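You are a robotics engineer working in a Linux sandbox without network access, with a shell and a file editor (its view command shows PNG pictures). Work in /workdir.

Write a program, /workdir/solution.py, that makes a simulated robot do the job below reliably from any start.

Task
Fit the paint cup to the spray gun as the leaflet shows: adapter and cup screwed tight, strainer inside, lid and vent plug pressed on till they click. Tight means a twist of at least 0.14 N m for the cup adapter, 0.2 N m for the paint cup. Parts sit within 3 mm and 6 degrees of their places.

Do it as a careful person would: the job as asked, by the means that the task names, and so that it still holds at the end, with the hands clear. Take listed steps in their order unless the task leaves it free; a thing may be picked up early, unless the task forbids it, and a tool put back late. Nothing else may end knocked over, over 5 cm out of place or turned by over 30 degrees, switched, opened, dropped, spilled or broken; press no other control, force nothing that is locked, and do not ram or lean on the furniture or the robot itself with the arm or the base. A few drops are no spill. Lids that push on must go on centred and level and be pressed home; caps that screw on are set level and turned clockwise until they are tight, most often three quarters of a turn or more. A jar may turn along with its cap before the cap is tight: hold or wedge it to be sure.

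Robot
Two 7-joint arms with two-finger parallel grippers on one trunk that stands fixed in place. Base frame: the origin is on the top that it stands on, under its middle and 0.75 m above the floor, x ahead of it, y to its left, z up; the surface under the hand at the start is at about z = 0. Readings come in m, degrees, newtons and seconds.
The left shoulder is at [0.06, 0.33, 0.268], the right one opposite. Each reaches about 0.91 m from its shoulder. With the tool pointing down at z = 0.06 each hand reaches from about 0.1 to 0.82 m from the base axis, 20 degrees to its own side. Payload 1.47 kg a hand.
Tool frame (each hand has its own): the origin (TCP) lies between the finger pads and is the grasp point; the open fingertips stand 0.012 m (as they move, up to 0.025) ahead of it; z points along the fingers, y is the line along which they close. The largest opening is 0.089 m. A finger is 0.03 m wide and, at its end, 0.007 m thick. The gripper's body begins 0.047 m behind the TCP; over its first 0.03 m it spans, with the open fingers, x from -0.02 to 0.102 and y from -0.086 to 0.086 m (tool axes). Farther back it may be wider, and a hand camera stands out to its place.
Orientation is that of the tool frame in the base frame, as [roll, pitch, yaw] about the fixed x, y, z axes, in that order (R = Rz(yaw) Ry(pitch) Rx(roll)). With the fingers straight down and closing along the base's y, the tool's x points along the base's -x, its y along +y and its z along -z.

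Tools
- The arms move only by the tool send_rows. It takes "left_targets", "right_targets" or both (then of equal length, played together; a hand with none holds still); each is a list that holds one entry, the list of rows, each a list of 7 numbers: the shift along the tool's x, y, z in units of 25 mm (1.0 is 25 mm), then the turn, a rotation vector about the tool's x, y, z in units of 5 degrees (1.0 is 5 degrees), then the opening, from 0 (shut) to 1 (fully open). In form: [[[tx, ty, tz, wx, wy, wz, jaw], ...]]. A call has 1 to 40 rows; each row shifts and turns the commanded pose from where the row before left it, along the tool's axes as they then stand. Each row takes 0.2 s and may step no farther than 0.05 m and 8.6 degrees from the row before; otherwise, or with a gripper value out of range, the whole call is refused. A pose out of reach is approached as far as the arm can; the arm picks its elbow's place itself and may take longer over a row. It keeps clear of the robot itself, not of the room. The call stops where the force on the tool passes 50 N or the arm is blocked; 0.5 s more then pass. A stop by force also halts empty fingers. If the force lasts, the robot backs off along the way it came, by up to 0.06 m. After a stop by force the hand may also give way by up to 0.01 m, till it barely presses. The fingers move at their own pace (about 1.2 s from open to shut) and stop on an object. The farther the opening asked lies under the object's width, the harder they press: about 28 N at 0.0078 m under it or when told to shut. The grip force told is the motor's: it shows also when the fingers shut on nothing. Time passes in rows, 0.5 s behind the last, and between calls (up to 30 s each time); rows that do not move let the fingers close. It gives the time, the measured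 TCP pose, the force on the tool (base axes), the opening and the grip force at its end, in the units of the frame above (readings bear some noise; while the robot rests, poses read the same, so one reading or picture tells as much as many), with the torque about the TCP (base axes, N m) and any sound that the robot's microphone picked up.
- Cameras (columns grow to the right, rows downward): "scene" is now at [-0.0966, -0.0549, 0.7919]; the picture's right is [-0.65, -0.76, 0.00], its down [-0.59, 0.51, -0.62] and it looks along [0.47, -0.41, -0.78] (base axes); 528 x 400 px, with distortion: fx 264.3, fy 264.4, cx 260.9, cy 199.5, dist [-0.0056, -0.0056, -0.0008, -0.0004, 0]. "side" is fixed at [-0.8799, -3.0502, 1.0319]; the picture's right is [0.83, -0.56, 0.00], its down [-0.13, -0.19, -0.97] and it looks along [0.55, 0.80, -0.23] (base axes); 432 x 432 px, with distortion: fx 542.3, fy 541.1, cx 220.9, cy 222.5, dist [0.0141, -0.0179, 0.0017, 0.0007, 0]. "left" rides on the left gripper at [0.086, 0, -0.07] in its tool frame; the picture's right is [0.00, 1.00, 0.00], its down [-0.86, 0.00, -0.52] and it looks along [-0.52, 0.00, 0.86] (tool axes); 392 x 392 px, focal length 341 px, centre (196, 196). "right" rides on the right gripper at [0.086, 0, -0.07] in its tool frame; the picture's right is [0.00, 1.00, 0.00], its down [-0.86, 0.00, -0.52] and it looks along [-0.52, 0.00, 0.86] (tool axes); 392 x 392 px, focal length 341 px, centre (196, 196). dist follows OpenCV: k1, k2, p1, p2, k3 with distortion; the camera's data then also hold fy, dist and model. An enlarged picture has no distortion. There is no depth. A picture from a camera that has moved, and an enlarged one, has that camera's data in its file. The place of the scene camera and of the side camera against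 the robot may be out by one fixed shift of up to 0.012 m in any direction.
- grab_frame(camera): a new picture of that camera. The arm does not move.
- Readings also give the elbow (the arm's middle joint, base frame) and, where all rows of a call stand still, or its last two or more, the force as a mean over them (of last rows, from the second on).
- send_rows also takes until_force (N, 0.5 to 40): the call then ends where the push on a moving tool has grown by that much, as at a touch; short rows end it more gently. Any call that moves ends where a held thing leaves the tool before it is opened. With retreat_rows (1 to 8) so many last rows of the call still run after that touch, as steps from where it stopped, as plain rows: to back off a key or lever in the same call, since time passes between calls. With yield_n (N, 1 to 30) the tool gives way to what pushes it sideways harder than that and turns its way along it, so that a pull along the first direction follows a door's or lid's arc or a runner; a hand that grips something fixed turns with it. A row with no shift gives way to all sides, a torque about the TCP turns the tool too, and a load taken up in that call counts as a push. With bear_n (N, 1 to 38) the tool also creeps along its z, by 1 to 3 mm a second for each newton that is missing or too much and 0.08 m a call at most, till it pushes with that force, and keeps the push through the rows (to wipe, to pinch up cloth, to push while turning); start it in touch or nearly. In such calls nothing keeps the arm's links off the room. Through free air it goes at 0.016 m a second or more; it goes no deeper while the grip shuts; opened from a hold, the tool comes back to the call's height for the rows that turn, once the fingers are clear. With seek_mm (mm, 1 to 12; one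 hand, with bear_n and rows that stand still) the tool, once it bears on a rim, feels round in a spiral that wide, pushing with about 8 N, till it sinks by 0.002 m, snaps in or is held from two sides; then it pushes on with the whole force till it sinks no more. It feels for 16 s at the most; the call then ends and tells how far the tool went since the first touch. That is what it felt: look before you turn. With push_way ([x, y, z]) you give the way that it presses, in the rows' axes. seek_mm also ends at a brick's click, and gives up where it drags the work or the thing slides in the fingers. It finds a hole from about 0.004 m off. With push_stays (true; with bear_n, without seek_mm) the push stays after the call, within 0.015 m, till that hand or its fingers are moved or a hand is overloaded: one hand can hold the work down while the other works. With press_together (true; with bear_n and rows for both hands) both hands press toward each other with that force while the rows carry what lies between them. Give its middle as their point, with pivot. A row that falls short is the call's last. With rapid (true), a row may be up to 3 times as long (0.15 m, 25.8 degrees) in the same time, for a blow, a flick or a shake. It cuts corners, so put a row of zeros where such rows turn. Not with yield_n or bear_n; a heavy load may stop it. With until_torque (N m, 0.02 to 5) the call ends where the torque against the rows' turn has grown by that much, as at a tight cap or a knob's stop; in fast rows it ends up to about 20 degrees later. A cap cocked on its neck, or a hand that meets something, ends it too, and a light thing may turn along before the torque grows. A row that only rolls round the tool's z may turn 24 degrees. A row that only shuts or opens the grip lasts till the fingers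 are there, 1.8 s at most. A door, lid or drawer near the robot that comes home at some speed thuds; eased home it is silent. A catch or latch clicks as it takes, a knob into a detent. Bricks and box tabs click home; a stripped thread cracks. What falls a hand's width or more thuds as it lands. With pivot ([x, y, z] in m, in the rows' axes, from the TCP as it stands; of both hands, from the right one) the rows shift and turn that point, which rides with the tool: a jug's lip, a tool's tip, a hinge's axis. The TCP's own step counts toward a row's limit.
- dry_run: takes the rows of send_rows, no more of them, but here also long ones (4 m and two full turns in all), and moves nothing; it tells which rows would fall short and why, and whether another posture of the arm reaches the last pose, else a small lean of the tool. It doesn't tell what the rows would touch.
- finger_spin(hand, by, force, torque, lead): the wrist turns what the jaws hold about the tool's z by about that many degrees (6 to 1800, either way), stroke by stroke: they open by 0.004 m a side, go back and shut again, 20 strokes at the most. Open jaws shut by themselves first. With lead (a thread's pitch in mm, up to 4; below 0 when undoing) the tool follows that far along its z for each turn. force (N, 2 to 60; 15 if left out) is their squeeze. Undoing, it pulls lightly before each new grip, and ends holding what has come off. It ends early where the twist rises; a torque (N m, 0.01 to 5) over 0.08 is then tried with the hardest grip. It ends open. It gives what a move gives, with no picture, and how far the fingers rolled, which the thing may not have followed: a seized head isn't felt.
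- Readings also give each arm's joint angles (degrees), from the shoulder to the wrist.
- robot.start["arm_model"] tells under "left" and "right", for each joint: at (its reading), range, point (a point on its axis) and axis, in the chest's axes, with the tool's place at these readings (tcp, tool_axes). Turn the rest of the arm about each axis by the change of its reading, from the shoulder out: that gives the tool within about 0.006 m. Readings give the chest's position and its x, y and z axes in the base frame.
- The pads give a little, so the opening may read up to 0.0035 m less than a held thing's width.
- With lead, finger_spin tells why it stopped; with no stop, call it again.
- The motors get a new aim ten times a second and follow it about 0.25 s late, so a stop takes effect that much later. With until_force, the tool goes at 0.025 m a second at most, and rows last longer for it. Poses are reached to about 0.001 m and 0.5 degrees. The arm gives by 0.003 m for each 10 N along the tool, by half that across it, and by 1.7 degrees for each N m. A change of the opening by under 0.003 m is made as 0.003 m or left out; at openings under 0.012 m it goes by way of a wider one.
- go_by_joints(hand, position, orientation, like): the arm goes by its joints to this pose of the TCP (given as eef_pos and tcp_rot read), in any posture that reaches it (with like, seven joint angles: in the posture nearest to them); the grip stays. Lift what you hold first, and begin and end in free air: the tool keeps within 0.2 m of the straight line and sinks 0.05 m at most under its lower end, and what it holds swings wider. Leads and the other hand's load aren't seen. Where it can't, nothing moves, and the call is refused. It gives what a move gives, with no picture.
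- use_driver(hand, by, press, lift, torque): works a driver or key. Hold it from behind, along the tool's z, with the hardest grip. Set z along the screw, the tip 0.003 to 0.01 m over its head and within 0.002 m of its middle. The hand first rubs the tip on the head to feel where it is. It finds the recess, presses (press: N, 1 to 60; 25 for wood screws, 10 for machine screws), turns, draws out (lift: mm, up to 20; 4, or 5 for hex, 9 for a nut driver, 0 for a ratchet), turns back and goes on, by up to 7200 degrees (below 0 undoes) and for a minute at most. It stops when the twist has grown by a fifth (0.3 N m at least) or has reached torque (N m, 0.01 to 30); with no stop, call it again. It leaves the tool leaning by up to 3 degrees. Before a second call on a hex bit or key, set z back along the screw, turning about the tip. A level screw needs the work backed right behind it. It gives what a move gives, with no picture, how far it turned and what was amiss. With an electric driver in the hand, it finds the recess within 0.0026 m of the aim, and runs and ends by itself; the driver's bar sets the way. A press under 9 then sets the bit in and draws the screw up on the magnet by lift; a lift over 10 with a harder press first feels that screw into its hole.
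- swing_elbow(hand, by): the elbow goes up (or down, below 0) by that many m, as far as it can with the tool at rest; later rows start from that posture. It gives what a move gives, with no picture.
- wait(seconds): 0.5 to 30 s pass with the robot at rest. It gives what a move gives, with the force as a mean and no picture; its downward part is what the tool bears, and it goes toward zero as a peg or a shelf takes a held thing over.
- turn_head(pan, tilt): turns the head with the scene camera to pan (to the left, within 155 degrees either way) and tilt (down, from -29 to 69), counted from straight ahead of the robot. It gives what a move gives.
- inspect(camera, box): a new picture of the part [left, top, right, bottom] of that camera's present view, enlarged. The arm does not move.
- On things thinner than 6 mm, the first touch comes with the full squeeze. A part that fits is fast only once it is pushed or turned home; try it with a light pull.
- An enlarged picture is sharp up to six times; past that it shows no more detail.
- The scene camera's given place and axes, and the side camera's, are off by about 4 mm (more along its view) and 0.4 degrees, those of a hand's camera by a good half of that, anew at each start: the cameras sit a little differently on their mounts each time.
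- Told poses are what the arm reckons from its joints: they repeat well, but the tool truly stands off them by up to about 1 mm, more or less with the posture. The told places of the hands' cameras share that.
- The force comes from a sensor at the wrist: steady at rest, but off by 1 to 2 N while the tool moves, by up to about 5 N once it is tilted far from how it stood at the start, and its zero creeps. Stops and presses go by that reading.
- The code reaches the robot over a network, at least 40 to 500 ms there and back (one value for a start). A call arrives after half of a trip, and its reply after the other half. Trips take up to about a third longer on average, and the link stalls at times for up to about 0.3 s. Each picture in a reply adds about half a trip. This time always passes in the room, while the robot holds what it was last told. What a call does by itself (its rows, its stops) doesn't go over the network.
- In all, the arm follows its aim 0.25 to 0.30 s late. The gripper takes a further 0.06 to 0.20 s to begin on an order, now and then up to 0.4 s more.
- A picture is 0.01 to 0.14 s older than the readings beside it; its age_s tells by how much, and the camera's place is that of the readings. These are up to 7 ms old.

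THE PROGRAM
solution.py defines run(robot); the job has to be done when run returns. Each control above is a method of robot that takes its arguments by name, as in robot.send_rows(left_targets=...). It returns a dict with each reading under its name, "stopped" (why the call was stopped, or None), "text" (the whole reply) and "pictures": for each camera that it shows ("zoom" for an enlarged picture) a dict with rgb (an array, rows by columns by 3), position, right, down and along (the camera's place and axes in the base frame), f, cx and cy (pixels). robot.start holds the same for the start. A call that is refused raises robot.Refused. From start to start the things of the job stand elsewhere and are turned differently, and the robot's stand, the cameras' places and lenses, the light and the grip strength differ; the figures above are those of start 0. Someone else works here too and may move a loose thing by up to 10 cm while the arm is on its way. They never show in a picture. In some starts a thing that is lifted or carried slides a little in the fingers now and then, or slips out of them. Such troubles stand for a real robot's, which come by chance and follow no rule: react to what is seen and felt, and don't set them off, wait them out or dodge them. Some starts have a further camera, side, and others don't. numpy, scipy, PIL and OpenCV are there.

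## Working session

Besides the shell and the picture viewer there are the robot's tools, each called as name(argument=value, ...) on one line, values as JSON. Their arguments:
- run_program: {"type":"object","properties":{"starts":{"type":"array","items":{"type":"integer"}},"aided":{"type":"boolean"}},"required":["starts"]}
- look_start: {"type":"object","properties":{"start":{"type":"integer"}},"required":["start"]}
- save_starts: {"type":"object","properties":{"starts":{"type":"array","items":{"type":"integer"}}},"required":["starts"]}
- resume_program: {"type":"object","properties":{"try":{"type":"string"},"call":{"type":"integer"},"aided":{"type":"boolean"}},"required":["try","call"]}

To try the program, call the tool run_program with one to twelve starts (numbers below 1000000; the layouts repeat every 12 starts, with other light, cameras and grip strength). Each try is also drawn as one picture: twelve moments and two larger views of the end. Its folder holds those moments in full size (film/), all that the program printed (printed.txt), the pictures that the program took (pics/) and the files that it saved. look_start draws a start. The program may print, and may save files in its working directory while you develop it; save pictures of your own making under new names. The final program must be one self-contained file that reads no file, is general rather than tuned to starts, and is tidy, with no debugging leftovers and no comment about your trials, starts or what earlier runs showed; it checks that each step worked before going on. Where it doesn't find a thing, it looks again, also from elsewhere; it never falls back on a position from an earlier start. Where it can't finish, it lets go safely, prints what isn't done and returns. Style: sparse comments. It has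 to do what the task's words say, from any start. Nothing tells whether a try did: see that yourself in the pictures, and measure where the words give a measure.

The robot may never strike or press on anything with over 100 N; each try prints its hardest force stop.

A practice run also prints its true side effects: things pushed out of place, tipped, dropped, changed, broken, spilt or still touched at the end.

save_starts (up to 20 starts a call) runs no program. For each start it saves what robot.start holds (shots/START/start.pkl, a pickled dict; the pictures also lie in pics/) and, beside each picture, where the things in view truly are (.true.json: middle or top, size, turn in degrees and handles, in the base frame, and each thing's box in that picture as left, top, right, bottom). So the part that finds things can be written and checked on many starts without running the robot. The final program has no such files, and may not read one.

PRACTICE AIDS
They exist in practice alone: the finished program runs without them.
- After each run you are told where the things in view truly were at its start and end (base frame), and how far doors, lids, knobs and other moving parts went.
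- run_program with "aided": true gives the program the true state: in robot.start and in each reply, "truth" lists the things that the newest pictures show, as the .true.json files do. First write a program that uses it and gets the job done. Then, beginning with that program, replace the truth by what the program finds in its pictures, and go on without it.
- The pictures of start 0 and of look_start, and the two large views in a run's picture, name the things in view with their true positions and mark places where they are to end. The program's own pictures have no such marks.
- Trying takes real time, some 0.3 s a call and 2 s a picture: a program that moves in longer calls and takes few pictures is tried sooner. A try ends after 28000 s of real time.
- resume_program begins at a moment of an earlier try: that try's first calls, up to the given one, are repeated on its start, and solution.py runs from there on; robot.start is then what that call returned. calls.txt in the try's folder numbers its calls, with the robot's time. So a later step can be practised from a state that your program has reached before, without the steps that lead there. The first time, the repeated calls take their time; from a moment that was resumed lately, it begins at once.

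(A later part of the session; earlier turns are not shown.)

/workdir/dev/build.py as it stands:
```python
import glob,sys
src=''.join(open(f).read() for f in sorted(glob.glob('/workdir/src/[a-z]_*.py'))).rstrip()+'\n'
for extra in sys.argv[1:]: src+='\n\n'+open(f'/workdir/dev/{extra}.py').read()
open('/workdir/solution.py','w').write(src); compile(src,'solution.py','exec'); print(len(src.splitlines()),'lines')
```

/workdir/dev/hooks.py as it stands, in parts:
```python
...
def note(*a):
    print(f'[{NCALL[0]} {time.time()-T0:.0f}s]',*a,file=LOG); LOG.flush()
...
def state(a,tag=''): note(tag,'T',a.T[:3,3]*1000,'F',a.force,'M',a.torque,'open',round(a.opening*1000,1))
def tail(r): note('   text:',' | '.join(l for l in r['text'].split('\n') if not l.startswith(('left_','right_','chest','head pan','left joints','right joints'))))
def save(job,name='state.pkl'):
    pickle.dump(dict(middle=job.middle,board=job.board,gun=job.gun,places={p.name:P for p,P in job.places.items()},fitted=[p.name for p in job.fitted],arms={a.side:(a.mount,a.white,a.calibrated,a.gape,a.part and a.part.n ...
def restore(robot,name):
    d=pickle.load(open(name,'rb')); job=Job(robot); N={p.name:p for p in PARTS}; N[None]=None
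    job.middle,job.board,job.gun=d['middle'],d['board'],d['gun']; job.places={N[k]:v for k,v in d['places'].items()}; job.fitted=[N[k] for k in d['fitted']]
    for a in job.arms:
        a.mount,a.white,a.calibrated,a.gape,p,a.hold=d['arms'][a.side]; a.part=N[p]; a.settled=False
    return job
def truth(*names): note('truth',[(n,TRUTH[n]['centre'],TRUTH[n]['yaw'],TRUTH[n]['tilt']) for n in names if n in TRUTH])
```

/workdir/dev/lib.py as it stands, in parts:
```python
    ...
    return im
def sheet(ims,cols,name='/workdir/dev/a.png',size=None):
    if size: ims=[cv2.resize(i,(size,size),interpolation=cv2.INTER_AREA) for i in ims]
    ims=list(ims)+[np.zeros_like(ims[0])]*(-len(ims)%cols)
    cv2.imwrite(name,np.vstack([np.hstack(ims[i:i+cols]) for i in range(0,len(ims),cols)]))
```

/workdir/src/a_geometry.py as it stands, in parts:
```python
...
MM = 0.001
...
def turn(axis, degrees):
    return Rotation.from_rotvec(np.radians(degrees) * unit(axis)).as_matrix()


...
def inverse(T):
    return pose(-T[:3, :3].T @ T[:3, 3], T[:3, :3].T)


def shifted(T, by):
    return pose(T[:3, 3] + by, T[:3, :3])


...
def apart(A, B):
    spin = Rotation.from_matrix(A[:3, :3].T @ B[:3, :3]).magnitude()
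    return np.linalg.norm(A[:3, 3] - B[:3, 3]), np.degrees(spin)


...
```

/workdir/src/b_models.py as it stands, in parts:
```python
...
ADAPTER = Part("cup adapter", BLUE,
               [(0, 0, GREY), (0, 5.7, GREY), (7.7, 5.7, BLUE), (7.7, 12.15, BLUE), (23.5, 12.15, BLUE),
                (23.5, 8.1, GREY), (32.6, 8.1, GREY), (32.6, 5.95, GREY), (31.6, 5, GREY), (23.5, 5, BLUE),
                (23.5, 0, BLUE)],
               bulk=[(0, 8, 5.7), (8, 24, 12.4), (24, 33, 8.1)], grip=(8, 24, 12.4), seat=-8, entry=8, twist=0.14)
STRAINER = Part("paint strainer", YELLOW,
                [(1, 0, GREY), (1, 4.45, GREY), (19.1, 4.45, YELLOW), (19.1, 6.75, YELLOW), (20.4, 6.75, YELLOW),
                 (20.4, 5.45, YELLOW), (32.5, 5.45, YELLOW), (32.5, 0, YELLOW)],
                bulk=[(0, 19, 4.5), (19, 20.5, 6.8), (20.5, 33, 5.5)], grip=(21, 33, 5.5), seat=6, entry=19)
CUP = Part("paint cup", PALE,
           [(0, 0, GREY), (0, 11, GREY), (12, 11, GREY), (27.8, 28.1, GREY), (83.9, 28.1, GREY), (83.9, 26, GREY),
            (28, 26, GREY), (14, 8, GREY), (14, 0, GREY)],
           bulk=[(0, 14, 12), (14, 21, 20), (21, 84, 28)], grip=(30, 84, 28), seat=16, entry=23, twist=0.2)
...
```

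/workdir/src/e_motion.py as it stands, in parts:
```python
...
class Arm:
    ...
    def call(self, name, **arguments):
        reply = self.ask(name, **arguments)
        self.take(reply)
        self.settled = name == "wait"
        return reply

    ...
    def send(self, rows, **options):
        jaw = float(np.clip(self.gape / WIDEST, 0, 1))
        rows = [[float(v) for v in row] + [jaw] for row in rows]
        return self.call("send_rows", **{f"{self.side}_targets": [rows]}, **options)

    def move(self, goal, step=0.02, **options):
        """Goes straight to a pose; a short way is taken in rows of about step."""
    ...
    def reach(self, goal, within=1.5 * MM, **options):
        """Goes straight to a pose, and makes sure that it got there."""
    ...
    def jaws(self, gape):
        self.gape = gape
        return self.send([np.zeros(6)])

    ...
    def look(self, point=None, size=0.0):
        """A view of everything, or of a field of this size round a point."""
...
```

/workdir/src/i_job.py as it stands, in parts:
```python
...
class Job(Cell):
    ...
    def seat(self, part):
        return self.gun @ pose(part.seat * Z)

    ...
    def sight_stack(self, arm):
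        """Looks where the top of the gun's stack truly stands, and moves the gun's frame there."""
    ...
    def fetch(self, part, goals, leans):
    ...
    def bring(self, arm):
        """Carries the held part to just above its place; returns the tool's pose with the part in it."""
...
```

```bash
cd /workdir; cat runs/011_start6/log.txt | cut -c1-330
```

```text
[0 0s] route 3 0.1s
[16 15s] calibrated right [ 0.31 -0.12 -1.82]
[21 19s] board [ 263.13 -313.78    8.03] z[-0.  0.  1.] 0.3s
[28 25s] board [ 262.82 -313.98    8.07] z[-0.  0.  1.] 0.4s
[28 26s] gun (array([ 339.49, -299.95,  176.01]), array([-0.87,  0.49, -0.  ])) 1.1s
[36 36s] fit 1 id_pter share 0.80 [0.92 0.68] [ 299.92 -183.13   10.94] z[0.01 0.01 1.  ] moved [-0.25  0.99  2.87] [-0.48  0.51 -0.  ]
[36 36s]    colour [0.82] spot [ 300.32 -183.98   18.4 ] centre [ 300.06 -182.99   27.24] tilt 0.7 1.0s
[44 45s] fit 2 id_iner share 0.82 [0.82 0.83] [ 249.76 -163.34    7.89] z[ 0. -0.  1.] moved [-0.54  0.59  0.82] [ 0.15  0.06 -0.  ]
[44 45s]    colour [0.92] spot [ 250.32 -161.48   11.5 ] centre [ 249.78 -163.39   24.64] tilt 0.2 0.7s
[44 45s] route 3 0.1s
[53 55s] fit 3 id_cup share 0.80 [0.77 0.83] [ 297.99 -577.49   29.77] z[ 1.    0.09 -0.01] moved [-2.51 10.15  1.14] [ -0.41   0.8  -25.  ]
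[53 55s]    colour [0.98] spot [ 357.82 -581.48   34.  ] centre [ 339.78 -573.85   29.19] tilt 90.8 1.0s
[60 63s] fit 4 id_lid share 0.84 [0.81 0.86] [ 182.66 -408.62    7.96] z[0. 0. 1.] moved [-0.14  0.37 -0.1 ] [-0.09  0.12 -0.  ]
[60 63s]    colour [1.] spot [ 182.82 -408.98   14.  ] centre [ 182.68 -408.61   15.46] tilt 0.1 0.9s
[64 67s] route 5 0.4s
[72 76s] fit 5 id_plug share 0.81 [0.8  0.81] [ 194.11 -267.79   10.22] z[ 0. -0.  1.] moved [1.33 1.17 2.15] [ 0.08  0.27 -0.  ]
[72 76s]    colour [0.92] spot [ 192.82 -268.98   13.5 ] centre [ 194.15 -267.81   19.72] tilt 0.3 0.6s
[72 76s] saved s0.pkl
[72 76s] grasp (np.float64(1.88), 'right', (0, 225), array([-0.  ,  0.  , 36.39]), 39, 'pick', np.float64(0.51), '[ 300.24 -182.82   47.33] z[-0.01 -0.01 -1.  ]', array([ 31., -27.,   0., 162.,  -0.,  46., -13.]), 'put', np.float64(0.76), '[ 339.49 -299.95  204.4 ] z[ 0.  0. -1.]') 0.1s
[73 78s] route 4 0.1s
[80 84s] fit 6 hover share 0.69 [0.69] [ 298.87 -183.81   10.1 ] z[0.03 0.02 1.  ] moved [-0.75 -0.46 -0.85] [-0.79  1.04 -0.01]
[87 94s] fit 7 load share 0.65 [0.65] [ 301.18 -182.44   80.71] z[-0.03 -0.03  1.  ] moved [ 1.03  0.   -0.03] [-0.16  3.06  0.01]
[87 94s] lifted T [ 300.4 -183.3  116.9] F [-0.1  0.1 -0.4] M [-0.01 -0.01  0.  ] open 24.4
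[87 94s] route 3 0.1s
[92 102s] fit 8 load share 0.67 [0.67] [ 340.07 -299.21  201.54] z[ 0.01 -0.    1.  ] moved [ 0.14 -0.02 -0.16] [-0.02 -0.19  0.  ]
[93 103s] fit 9 stack share 0.58 [0.58] [ 339.67 -299.57  175.76] z[-0. -0.  1.] moved [ 0.2   0.39 -0.24] [ 0.02 -0.15 -0.  ]
[94 105s] above T [ 339.3 -299.7  215.7] F [ 0.1  0.4 -0.7] M [-0.06  0.03  0.  ] open 24.4
[94 105s] goal [ 339.65 -299.6   203.82]
[94 105s] saved s1.pkl
[95 108s] send_rows stopped: stopped in row 5 (right hand): the force on the tool changed by as much as was asked; the commanded pose now lies on the row's line, as far along as the tool got
[95 108s] down T [ 339.6 -299.7  209.1] F [-0.3  0.7  0.1] M [-0.1  -0.02  0.02] open 24.4
[95 108s]    text: time: 122.0 | stopped in row 5 (right hand): the force on the tool changed by as much as was asked; the commanded pose now lies on the row's line, as far along as the tool got
[96 110s] wait T [ 339.6 -299.7  209.1] F [-0.2  0.6  0. ] M [-0.1  -0.04  0.03] open 24.4
[97 112s] send_rows stopped: stopped in row 3 (right hand): the force on the tool changed by as much as was asked; the commanded pose now lies on the row's line, as far along as the tool got
[97 112s] down T [ 339.7 -299.7  209.1] F [-0.4  0.8  0.3] M [-0.12 -0.04  0.03] open 24.4
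[97 112s]    text: time: 124.3 | stopped in row 3 (right hand): the force on the tool changed by as much as was asked; the commanded pose now lies on the row's line, as far along as the tool got
[98 114s] wait T [ 339.7 -299.7  209.1] F [-0.3  0.5  0. ] M [-0.1  -0.04  0.02] open 24.4
[99 115s] truth [('cup adapter', [0.339, -0.299, 0.189], -162.0, 0), ('spray gun', [0.326, -0.292, 0.098], 150.0, 0)]
[99 115s] saved s2.pkl
[99 115s] end
```

```bash
cd /workdir; cat > dev/x3.py <<'E'
def run(robot):
    job=restore(robot,'/workdir/runs/011_start6/s2.pkl'); arm=job.arms[0]; state(arm,'start'); note(np.degrees(arm.q))
    for k in range(4):
        r=arm.send([[0,0,0,0,0,2]]*4,bear_n=4,until_torque=0.25); state(arm,'turn'); tail(r); note('j7',np.degrees(arm.q[6]))
        arm.look(arm.T[:3,3]+[0,0,-0.03],0.2); truth('cup adapter','spray gun')
    for k in range(3):
        r=arm.call('finger_spin',hand='right',by=360,lead=1.5,torque=0.2,force=15); state(arm,'spin'); tail(r); note('j7',np.degrees(arm.q[6]),[k for k in r if not k.startswith(('left','right'))])
        arm.look(arm.T[:3,3]+[0,0,-0.03],0.2); truth('cup adapter','spray gun')
E
python dev/build.py x3 hooks
```

```text
1388 lines
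```

resume_program(try="011_start6", call=99, aided=true)

```text
start 6: the program ran to its end; ended at 221 s after 21 calls; force stops 0; side effects: none; picture: runs/012_start6/film.png
truly, at the start (base frame, m): spray gun middle [0.326, -0.292, 0.098], turned 150.0 degrees; paint strainer middle [0.249, -0.163, 0.025], turned -134.0 degrees; cup adapter middle [0.3, -0.183, 0.027], turned -86.0 degrees; paint cup middle [0.34, -0.574, 0.028], turned 95.0 degrees; cup lid middle [0.183, -0.409, 0.016], turned -149.0 degrees; vent plug middle [0.194, -0.268, 0.02], turned -86.0 degrees; webcam middle [0.351, 0.108, 0.044], turned 90.0 degrees; desk calendar middle [0.565, 0.095, 0.064], turned 94.0 degrees
truly, at the end (base frame, m): spray gun middle [0.326, -0.291, 0.098], turned 150.0 degrees; paint strainer middle [0.249, -0.163, 0.025], turned -134.0 degrees; cup adapter middle [0.339, -0.299, 0.185], turned -160.0 degrees; paint cup middle [0.34, -0.574, 0.028], turned 95.0 degrees; vent plug middle [0.194, -0.267, 0.02], turned -86.0 degrees; spray gun board middle [0.263, -0.313, 0.015], turned -86.0 degrees; purple tape roll middle [0.511, -0.432, 0.023], turned 90.0 degrees; spray gun leaflet middle [0.648, -0.25, 0.133], turned -90.0 degrees; computer monitor middle [0.499, 0.569, 0.213], turned -80.0 degrees; webcam middle [0.351, 0.108, 0.044], turned 90.0 degrees
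```

```bash
cd /workdir; cat $(ls -d runs/* | tail -1)/log.txt | cut -c1-530
```

```text
[0 97s] start T [ 339.6 -299.8  208.9] F [-0.4  0.4 -0.1] M [-0.09 -0.07  0.03] open 24.4
[0 97s] [ 17.6 -36.5 -11.2 151.4  -5.3  66.6  41. ]
[1 99s] turn T [ 339.9 -299.4  208.6] F [-0.4 -0.8  3.1] M [ 0.05 -0.35  0.02] open 24.4
[1 99s]    text: time: 127.2
[1 99s] j7 76.3
[3 103s] truth [('cup adapter', [0.34, -0.299, 0.189], 157.0, 0), ('spray gun', [0.326, -0.292, 0.098], 150.0, 0)]
[4 105s] turn T [ 340.3 -299.4  208.6] F [1.1 1.8 3.6] M [-0.11 -0.4   0.02] open 24.4
[4 105s]    text: time: 130.3
[4 105s] j7 111.5
[6 108s] truth [('cup adapter', [0.339, -0.3, 0.189], 117.0, 0), ('spray gun', [0.326, -0.292, 0.098], 150.0, 0)]
[7 111s] turn T [ 340.6 -299.7  208.4] F [ 0.8 -1.6  3.6] M [-0.17 -0.18  0.03] open 24.4
[7 111s]    text: time: 133.2
[7 111s] j7 146.7
[9 113s] truth [('cup adapter', [0.339, -0.299, 0.189], 76.0, 0), ('spray gun', [0.326, -0.292, 0.098], 150.0, 0)]
[10 116s] turn T [ 340.5 -299.9  207.9] F [ 0.8 -0.9  4.7] M [-0.03 -0.04  0.02] open 24.4
[10 116s]    text: time: 136.2
[10 116s] j7 176.5
[12 119s] truth [('cup adapter', [0.339, -0.299, 0.188], 35.0, 0), ('spray gun', [0.326, -0.292, 0.098], 150.0, 0)]
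[13 152s] spin T [ 340.2 -299.9  207.1] F [-0.3  0.7 -0.3] M [-0.11 -0.03 -0.02] open 37.5
[13 152s]    text: time: 165.0 | fingers rolled: 360.0 | strokes: 3
[13 152s] j7 159.0 ['stopped', 'text', 'time', 'chest position', 'chest axes', 'head pan, tilt', 'fingers rolled', 'strokes', 'truth', 'pictures']
[15 153s] truth [('cup adapter', [0.339, -0.299, 0.187], 34.0, 0), ('spray gun', [0.326, -0.292, 0.098], 150.0, 0)]
[16 187s] spin T [ 340.3 -299.8  205.4] F [ 0.1  0.5 -0.4] M [-0.09  0.03  0.  ] open 37.5
[16 187s]    text: time: 194.4 | fingers rolled: 360.0 | strokes: 3
[16 187s] j7 158.8 ['stopped', 'text', 'time', 'chest position', 'chest axes', 'head pan, tilt', 'fingers rolled', 'strokes', 'truth', 'pictures']
[18 188s] truth [('cup adapter', [0.339, -0.299, 0.185], 34.0, 0), ('spray gun', [0.326, -0.292, 0.098], 150.0, 0)]
[19 216s] finger_spin stopped: the twist at the wrist rose to the torque asked for
[19 216s] spin T [ 340.  -299.   204.7] F [-0.4  0.4 -0.4] M [-0.06 -0.05  0.  ] open 37.5
[19 216s]    text: time: 219.9 | fingers rolled: 160.0 | strokes: 3 | stopped: the twist at the wrist rose to the torque asked for
[19 216s] j7 115.2 ['stopped', 'text', 'time', 'chest position', 'chest axes', 'head pan, tilt', 'fingers rolled', 'strokes', 'truth', 'pictures']
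[21 217s] truth [('cup adapter', [0.339, -0.299, 0.185], -160.0, 0), ('spray gun', [0.326, -0.291, 0.098], 150.0, 0)]
[21 217s] end
```

```bash
cd /workdir; tail -4 runs/012_start6/calls.txt
cat > dev/x3.py <<'E'
def run(robot):
    job=restore(robot,'/workdir/runs/011_start6/s2.pkl'); arm=job.arms[0]; state(arm,'start'); note(np.degrees(arm.q)); arm.part=None
    arm.gape=arm.opening
    arm.send([[0,0,0,0,0,-4]]*4)
    arm.jaws(0); arm.call('wait',seconds=0.5); state(arm,'shut'); R0=arm.T.copy()
    for k in range(22):
        r=arm.send([[0,0,0,0,0,0.1 if k<8 else 0.3]]*2+[[0]*6]*2)
        note(round(apart(R0,arm.T)[1],1),arm.force,arm.torque,r['stopped'],[(k,r[k]) for k in r if 'sound' in k])
        if k%4==3 or k==21:
            arm.look(arm.T[:3,3]+[0,0,-0.03],0.2); truth('cup adapter','spray gun')
    tail(r)
E
python dev/build.py x3 hooks
```

```text
117 195.7 s inspect
118 219.9 s finger_spin
119 221.2 s wait
120 221.4 s inspect
1391 lines
```

resume_program(try="012_start6", call=120, aided=true)

```text
start 6: the program ran to its end; ended at 267 s after 37 calls; force stops 0; side effects: gun adapter is still touched; picture: runs/013_start6/film.png
truly, at the start (base frame, m): spray gun middle [0.326, -0.292, 0.098], turned 150.0 degrees; paint strainer middle [0.249, -0.163, 0.025], turned -134.0 degrees; cup adapter middle [0.3, -0.183, 0.027], turned -86.0 degrees; paint cup middle [0.34, -0.574, 0.028], turned 95.0 degrees; cup lid middle [0.183, -0.409, 0.016], turned -149.0 degrees; vent plug middle [0.194, -0.268, 0.02], turned -86.0 degrees; webcam middle [0.351, 0.108, 0.044], turned 90.0 degrees; desk calendar middle [0.565, 0.095, 0.064], turned 94.0 degrees
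truly, at the end (base frame, m): spray gun middle [0.326, -0.292, 0.098], turned 150.0 degrees; paint strainer middle [0.25, -0.163, 0.025], turned -134.0 degrees; cup adapter middle [0.339, -0.299, 0.185], turned -163.0 degrees; paint cup middle [0.34, -0.574, 0.028], turned 95.0 degrees; vent plug middle [0.194, -0.267, 0.02], turned -86.0 degrees; spray gun board middle [0.263, -0.313, 0.015], turned -86.0 degrees; purple tape roll middle [0.511, -0.432, 0.023], turned 90.0 degrees; spray gun leaflet middle [0.648, -0.25, 0.133], turned -90.0 degrees; computer monitor middle [0.499, 0.569, 0.213], turned -80.0 degrees; webcam middle [0.351, 0.108, 0.044], turned 90.0 degrees
```

```bash
cd /workdir; cat $(ls -d runs/* | tail -1)/log.txt | cut -c1-230
```

```text
[0 103s] start T [ 340.1 -299.1  204.6] F [-0.5  0.4 -0.3] M [-0.06 -0.05  0.  ] open 37.5
[0 103s] [-50.  -53.1  45.3 149.8  36.3  78.3 115.2]
[3 107s] shut T [ 340.  -299.6  204.6] F [-1.1 -0.6  0.2] M [-0.06  0.03  0.  ] open 24.8
[4 109s] 0.6 [ 0.  -0.2  0. ] [-0.05  0.1   0.21] None []
[5 110s] 1.6 [ 0.1  0.  -0.2] [-0.04  0.05  0.18] None []
[6 112s] 2.5 [ 0.1  0.  -0.4] [-0.01  0.05  0.24] None []
[7 114s] 3.6 [-0.2 -0.1 -0.1] [-0.01  0.02  0.26] None []
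[9 116s] truth [('cup adapter', [0.339, -0.299, 0.185], -162.0, 0), ('spray gun', [0.326, -0.291, 0.098], 150.0, 0)]
[10 118s] 4.5 [-0.2  0.1  0.1] [-0.01  0.01  0.27] None []
[11 120s] 5.5 [-0.5  0.1  0. ] [ 0.03 -0.09  0.21] None []
[12 122s] 6.8 [-0.2  0.2  0. ] [-0.02  0.    0.23] None []
[13 124s] 7.5 [-0.5  0.4  0. ] [-0.02 -0.04  0.23] None []
[15 126s] truth [('cup adapter', [0.339, -0.299, 0.185], -162.0, 0), ('spray gun', [0.326, -0.291, 0.098], 150.0, 0)]
[16 128s] 10.7 [-0.5  0.7 -0.2] [-0.02 -0.03  0.17] None []
[17 130s] 14.0 [-0.2  0.5  0.2] [-0.08  0.04  0.06] None []
[18 132s] 16.9 [-0.6 -0.1  0. ] [ 0.05 -0.07  0.07] None []
[19 134s] 19.6 [-0.3  0.8 -0.4] [0.   0.01 0.07] None []
[21 137s] truth [('cup adapter', [0.339, -0.299, 0.185], -162.0, 0), ('spray gun', [0.326, -0.291, 0.098], 150.0, 0)]
[22 139s] 22.9 [-0.5  1.   0. ] [-0.01 -0.04  0.19] None []
[23 141s] 25.5 [-0.9 -0.1 -0.2] [-0.05 -0.21  0.31] None []
[24 144s] 28.5 [-0.1  0.7 -0.1] [ 0.04 -0.14  0.37] None []
[25 146s] 31.6 [-0.3  0.6 -0.2] [-0.07 -0.07  0.24] None []
[27 148s] truth [('cup adapter', [0.339, -0.299, 0.185], -162.0, 0), ('spray gun', [0.326, -0.292, 0.098], 150.0, 0)]
[28 150s] 34.6 [-1.   0.5 -0.1] [-0.01 -0.17  0.24] None []
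[29 152s] 37.8 [-0.8  0.2  0. ] [-0.02 -0.11  0.19] None []
[30 154s] 40.6 [ 0.1  2.9 -0.3] [ 0.01 -0.14  0.15] None []
[31 156s] 44.0 [-0.7 -0.1  0. ] [-0.07 -0.09  0.11] None []
[33 158s] truth [('cup adapter', [0.339, -0.299, 0.185], -163.0, 0), ('spray gun', [0.326, -0.292, 0.098], 150.0, 0)]
[34 160s] 46.6 [0.3 1.6 0. ] [-0.1  -0.02  0.1 ] None []
[35 163s] 49.7 [ 0.2  2.7 -0.2] [-0.07 -0.25  0.04] None []
[37 165s] truth [('cup adapter', [0.339, -0.299, 0.185], -163.0, 0), ('spray gun', [0.326, -0.292, 0.098], 150.0, 0)]
[37 165s]    text: time: 265.7
[37 165s] end
```

```bash
cd /workdir
sed -i 's/seat=-8, entry=8, twist=0.14/seat=-7.6, entry=8, twist=0.14/' src/b_models.py
cat > dev/x3.py <<'E'
def down(job,arm,T,part,forces):
    arm.reach(shifted(T,(part.entry+0.004)*Z),within=0.5*MM); state(arm,'above'); note('goal',T[:3,3]*1000)
    for f in forces:
        r=arm.move(shifted(T,-0.012*Z),step=0.002,until_force=f); state(arm,f'down {f}'); note('   bottom over inlet',(inverse(job.gun)@arm.T@arm.hold)[:3,3]*1000,[(k,r[k]) for k in r if 'sound' in k])
def letgo(job,arm,part):
    arm.jaws(part.width+0.01); arm.part=None; job.fitted.append(part); job.places[part]=job.seat(part)
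    arm.reach(shifted(arm.T,0.04*Z)); arm.look(job.gun[:3,3]+[0,0,part.seat+0.01],0.12); truth(part.name,'spray gun')
def run(robot):
    job=restore(robot,'/workdir/runs/011_start6/s2.pkl'); arm=job.arms[0]; arm.part=None; arm.gape=arm.opening
    job.fitted=[ADAPTER]; job.places[ADAPTER]=job.seat(ADAPTER)
    arm.reach(shifted(arm.T,0.05*Z)); job.sight_stack(arm)
    arm=job.fetch(STRAINER,[job.seat(STRAINER)],{0:0}); T=job.bring(arm); save(job,'s3.pkl')
    down(job,arm,T,STRAINER,[2,5]); letgo(job,arm,STRAINER); job.sight_stack(arm); save(job,'s4.pkl')
    arm=job.fetch(CUP,[job.seat(CUP)],{l:0 for l in range(30,106,15)}); T=job.bring(arm); save(job,'s5.pkl')
    down(job,arm,T,CUP,[2,4]); save(job,'s6.pkl'); letgo(job,arm,CUP); save(job,'s7.pkl')
E
python dev/build.py x3 hooks
```

```text
1395 lines
```

resume_program(try="012_start6", call=120, aided=true)

```text
start 6: the program ran to its end; ended at 306 s after 70 calls; force stops 0; side effects: gun cup is still touched; picture: runs/014_start6/film.png
truly, at the start (base frame, m): spray gun middle [0.326, -0.292, 0.098], turned 150.0 degrees; paint strainer middle [0.249, -0.163, 0.025], turned -134.0 degrees; cup adapter middle [0.3, -0.183, 0.027], turned -86.0 degrees; paint cup middle [0.34, -0.574, 0.028], turned 95.0 degrees; cup lid middle [0.183, -0.409, 0.016], turned -149.0 degrees; vent plug middle [0.194, -0.268, 0.02], turned -86.0 degrees; webcam middle [0.351, 0.108, 0.044], turned 90.0 degrees; desk calendar middle [0.565, 0.095, 0.064], turned 94.0 degrees
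truly, at the end (base frame, m): spray gun middle [0.326, -0.291, 0.098], turned 150.0 degrees; paint strainer middle [0.339, -0.299, 0.199], turned -56.0 degrees; cup adapter middle [0.339, -0.299, 0.185], turned -160.0 degrees; paint cup middle [0.34, -0.298, 0.302], turned 102.0 degrees; vent plug middle [0.194, -0.267, 0.02], turned -86.0 degrees; spray gun board middle [0.263, -0.313, 0.015], turned -86.0 degrees; purple tape roll middle [0.511, -0.432, 0.023], turned 90.0 degrees; spray gun leaflet middle [0.648, -0.25, 0.133], turned -90.0 degrees; computer monitor middle [0.499, 0.569, 0.213], turned -80.0 degrees
                                              ~~~~~~~~~^^^^^
  File "solution.py", line 1292, in bring
    self.sight_stack(arm)
    ~~~~~~~~~~~~~~~~^^^^^
  File "solution.py", line 1235, in sight_stack
    raise Trouble("the gun is not where it was")
<run_path>.Trouble: the gun is not where it was
```

```bash
cd /workdir; cat $(ls -d runs/* | tail -1)/log.txt | cut -c1-330
```

```text
[3 2s] fit 1 stack share 0.62 [0.62] [ 338.91 -298.96  176.2 ] z[-0.  0.  1.] moved [-0.76  0.61  0.43] [-0.03 -0.03 -0.  ]
[3 3s] grasp (np.float64(1.89), 'right', (0, 150), array([-0.  ,  0.  , 47.39]), 25, 'pick', np.float64(0.44), '[ 249.78 -163.39   54.46] z[ 0. -0. -1.]', array([-40.,  45., 105., 146., 129., -61., -48.]), 'put', np.float64(0.97), '[ 338.9  -298.94  229.59] z[ 0.  0. -1.]') 0.6s
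[4 5s] route 5 0.3s
[15 13s] fit 2 hover share 0.84 [0.84] [ 249.57 -162.66    8.24] z[ 0.01 -0.01  1.  ] moved [-0.1   0.59  1.17] [0.45 0.37 0.  ]
[22 20s] fit 3 load share 0.75 [0.75] [ 248.9  -163.14   66.49] z[0.   0.01 1.  ] moved [-0.82  0.12  0.64] [-0.41 -0.03  0.  ]
[22 20s] route 5 0.4s
[34 34s] fit 4 load share 0.69 [0.69] [ 338.18 -299.44  225.58] z[0.05 0.05 1.  ] moved [ 0.55 -0.15  0.46] [ 0.39 -3.79  0.03]
[35 35s] fit 5 stack share 0.63 [0.63] [ 339.42 -298.5   176.25] z[0. 0. 1.] moved [0.53 0.46 0.05] [-0.09  0.07  0.  ]
[35 35s] saved s3.pkl
[38 38s] above T [ 338.6 -299.7  253.3] F [ 0.1  0.3 -0.2] M [-0.06  0.03  0.  ] open 10.8
[38 38s] goal [ 338.21 -299.85  230.06]
[39 39s] send_rows stopped: stopped in row 4 (right hand): the force on the tool changed by as much as was asked; the commanded pose now lies on the row's line, as far along as the tool got
[39 39s] down 2 T [ 338.6 -299.4  250.5] F [ 0.   1.  -0.1] M [-0.03 -0.02 -0.01] open 10.8
[39 39s]    bottom over inlet [-0.25 -0.4  26.43] []
[40 41s] send_rows stopped: stopped in row 3 (right hand): the force on the tool changed by as much as was asked; the commanded pose now lies on the row's line, as far along as the tool got
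[40 41s] down 5 T [ 338.7 -299.5  250.5] F [0.  0.9 0.2] M [-0.01  0.   -0.01] open 10.8
[40 41s]    bottom over inlet [-0.36 -0.29 26.43] []
[44 44s] truth [('paint strainer', [0.339, -0.299, 0.199], -56.0, 0), ('spray gun', [0.326, -0.291, 0.098], 150.0, 0)]
[45 44s] fit 6 stack share 0.70 [0.7] [ 339.64 -298.47  176.72] z[ 0.01 -0.    1.  ] moved [ 0.29 -0.02  0.47] [ 0.05  0.38 -0.  ]
[45 44s] saved s4.pkl
[45 45s] grasp (np.float64(0.81), 'right', (90, 180), array([-45.  ,   0.  ,   9.11]), 70, 'pick', np.float64(0.33), '[ 342.82 -573.59   37.18] z[ 0.  0. -1.]', array([ 41., -34., -82., 144., -45.,  51., -12.]), 'put', np.float64(0.47), '[ 342.25 -289.7   237.72] z[-0.26 -0.97 -0.  ]') 0.7s
[53 52s] fit 7 hover share 0.73 [0.73] [ 298.67 -577.46   28.12] z[1.   0.09 0.  ] moved [0.68 0.05 0.11] [ 0.01 -0.07  0.03]
[60 59s] fit 8 load share 0.78 [0.78] [ 298.27 -577.77   88.36] z[1.   0.09 0.01] moved [0.34 0.03 0.19] [0.   0.03 0.12]
[60 60s] route 4 0.4s
[69 70s] fit 9 load share 0.80 [0.8] [ 339.91 -298.15  260.76] z[ 0. -0.  1.] moved [ 0.06 -0.07 -0.01] [0.   0.05 0.1 ]
[70 70s] fit 10 stack share 0.00 [] [ 339.89 -298.5   176.72] z[-0. -0.  1.] moved [0. 0. 0.] [0. 0. 0.]
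[70 70s] Traceback (most recent call last):
  File "solution.py", line 1379, in run
    try: _run(Spy(robot))
         ~~~~^^^^^^^^^^^^
  File "solution.py", line 1310, in run
    arm=job.fetch(CUP,[job.seat(CUP)],{l:0 for l in range(30,106,15)}); T=job.bring(arm); save(job,'s5.pkl')
                                                                          ~~~~~~~~~^^^^^
  File "solution.py", line 1292, in bring
    self.sight_stack(arm)
    ~~~~~~~~~~~~~~~~^^^^^
  File "solution.py", line 1235, in sight_stack
    raise Trouble("the gun is not where it was")
<run_path>.Trouble: the gun is not where it was

[70 70s] end
```

```bash
cd /workdir; cat > dev/sheet.py <<'E'
import cv2,glob,sys,numpy as np
d=sys.argv[1]; d=sorted(glob.glob(f'/workdir/runs/{d}*'))[-1] if '/' not in d else d
ims=[]
for n in sys.argv[2:]:
    f=(glob.glob(f'{d}/fits/{int(n):02d}_*') if n.isdigit() else glob.glob(f'{d}/{n}'))[0]; im=cv2.imread(f)
    if n.isdigit(): parts=np.hsplit(im,im.shape[1]//392)
    else: parts=[cv2.resize(im,(392,392),interpolation=cv2.INTER_AREA)]
    for p in parts:
        p=p.copy(); cv2.putText(p,n[-14:],(4,16),0,.55,(0,0,255),1); ims.append(p)
c=min(4,len(ims)); ims+=[ims[0]*0]*(-len(ims)%c)
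cv2.imwrite('/workdir/dev/a.png',np.vstack([np.hstack(ims[i:i+c]) for i in range(0,len(ims),c)]))
E
python dev/sheet.py 014 1 2 3 4 5 6 9 10
```

```text
(no output)
```

View /workdir/dev/a.png

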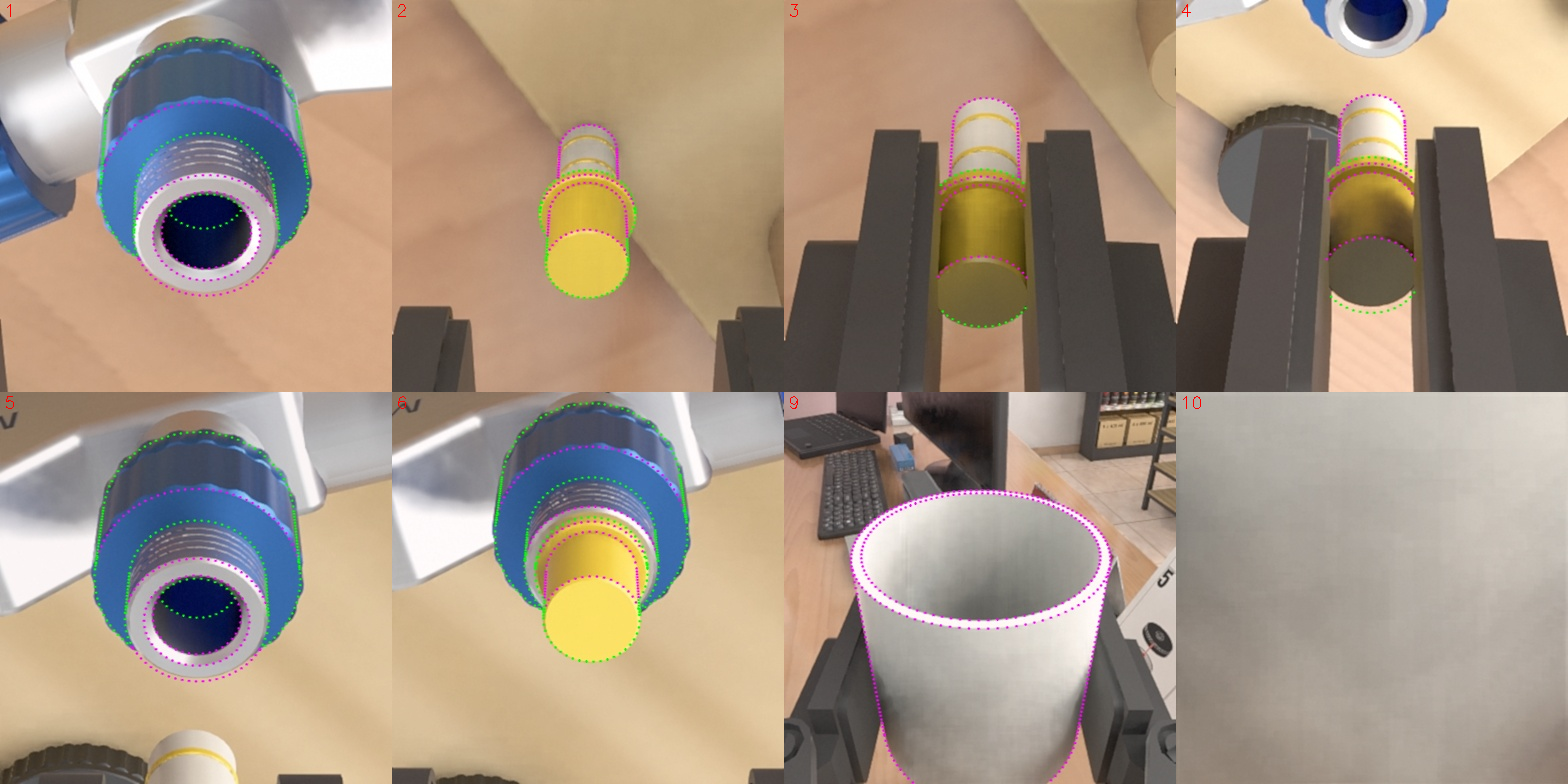

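```bash
cd /workdir && wc -l src/*.py dev/*.py
```

```text
    87 src/a_geometry.py
   279 src/b_models.py
   157 src/c_vision.py
   116 src/d_arm.py
   126 src/e_motion.py
   152 src/f_plan.py
    98 src/g_find.py
   193 src/h_cell.py
    88 src/i_job.py
    30 dev/base.py
     4 dev/build.py
    10 dev/camoff.py
    67 dev/fing.py
    50 dev/geo.py
    10 dev/geo2.py
    36 dev/geo3.py
    82 dev/hooks.py
    30 dev/kin.py
     9 dev/lay.py
    15 dev/lib.py
     8 dev/mock.py
    11 dev/sheet.py
     8 dev/t1.py
    10 dev/t10.py
    25 dev/t11.py
    25 dev/t12.py
    10 dev/t2.py
    19 dev/t3.py
     5 dev/t4.py
    19 dev/t5.py
     4 dev/t6.py
     4 dev/t7.py
    10 dev/t8.py
    18 dev/t9.py
     6 dev/x1.py
    15 dev/x2.py
    15 dev/x3.py
  1851 total
```

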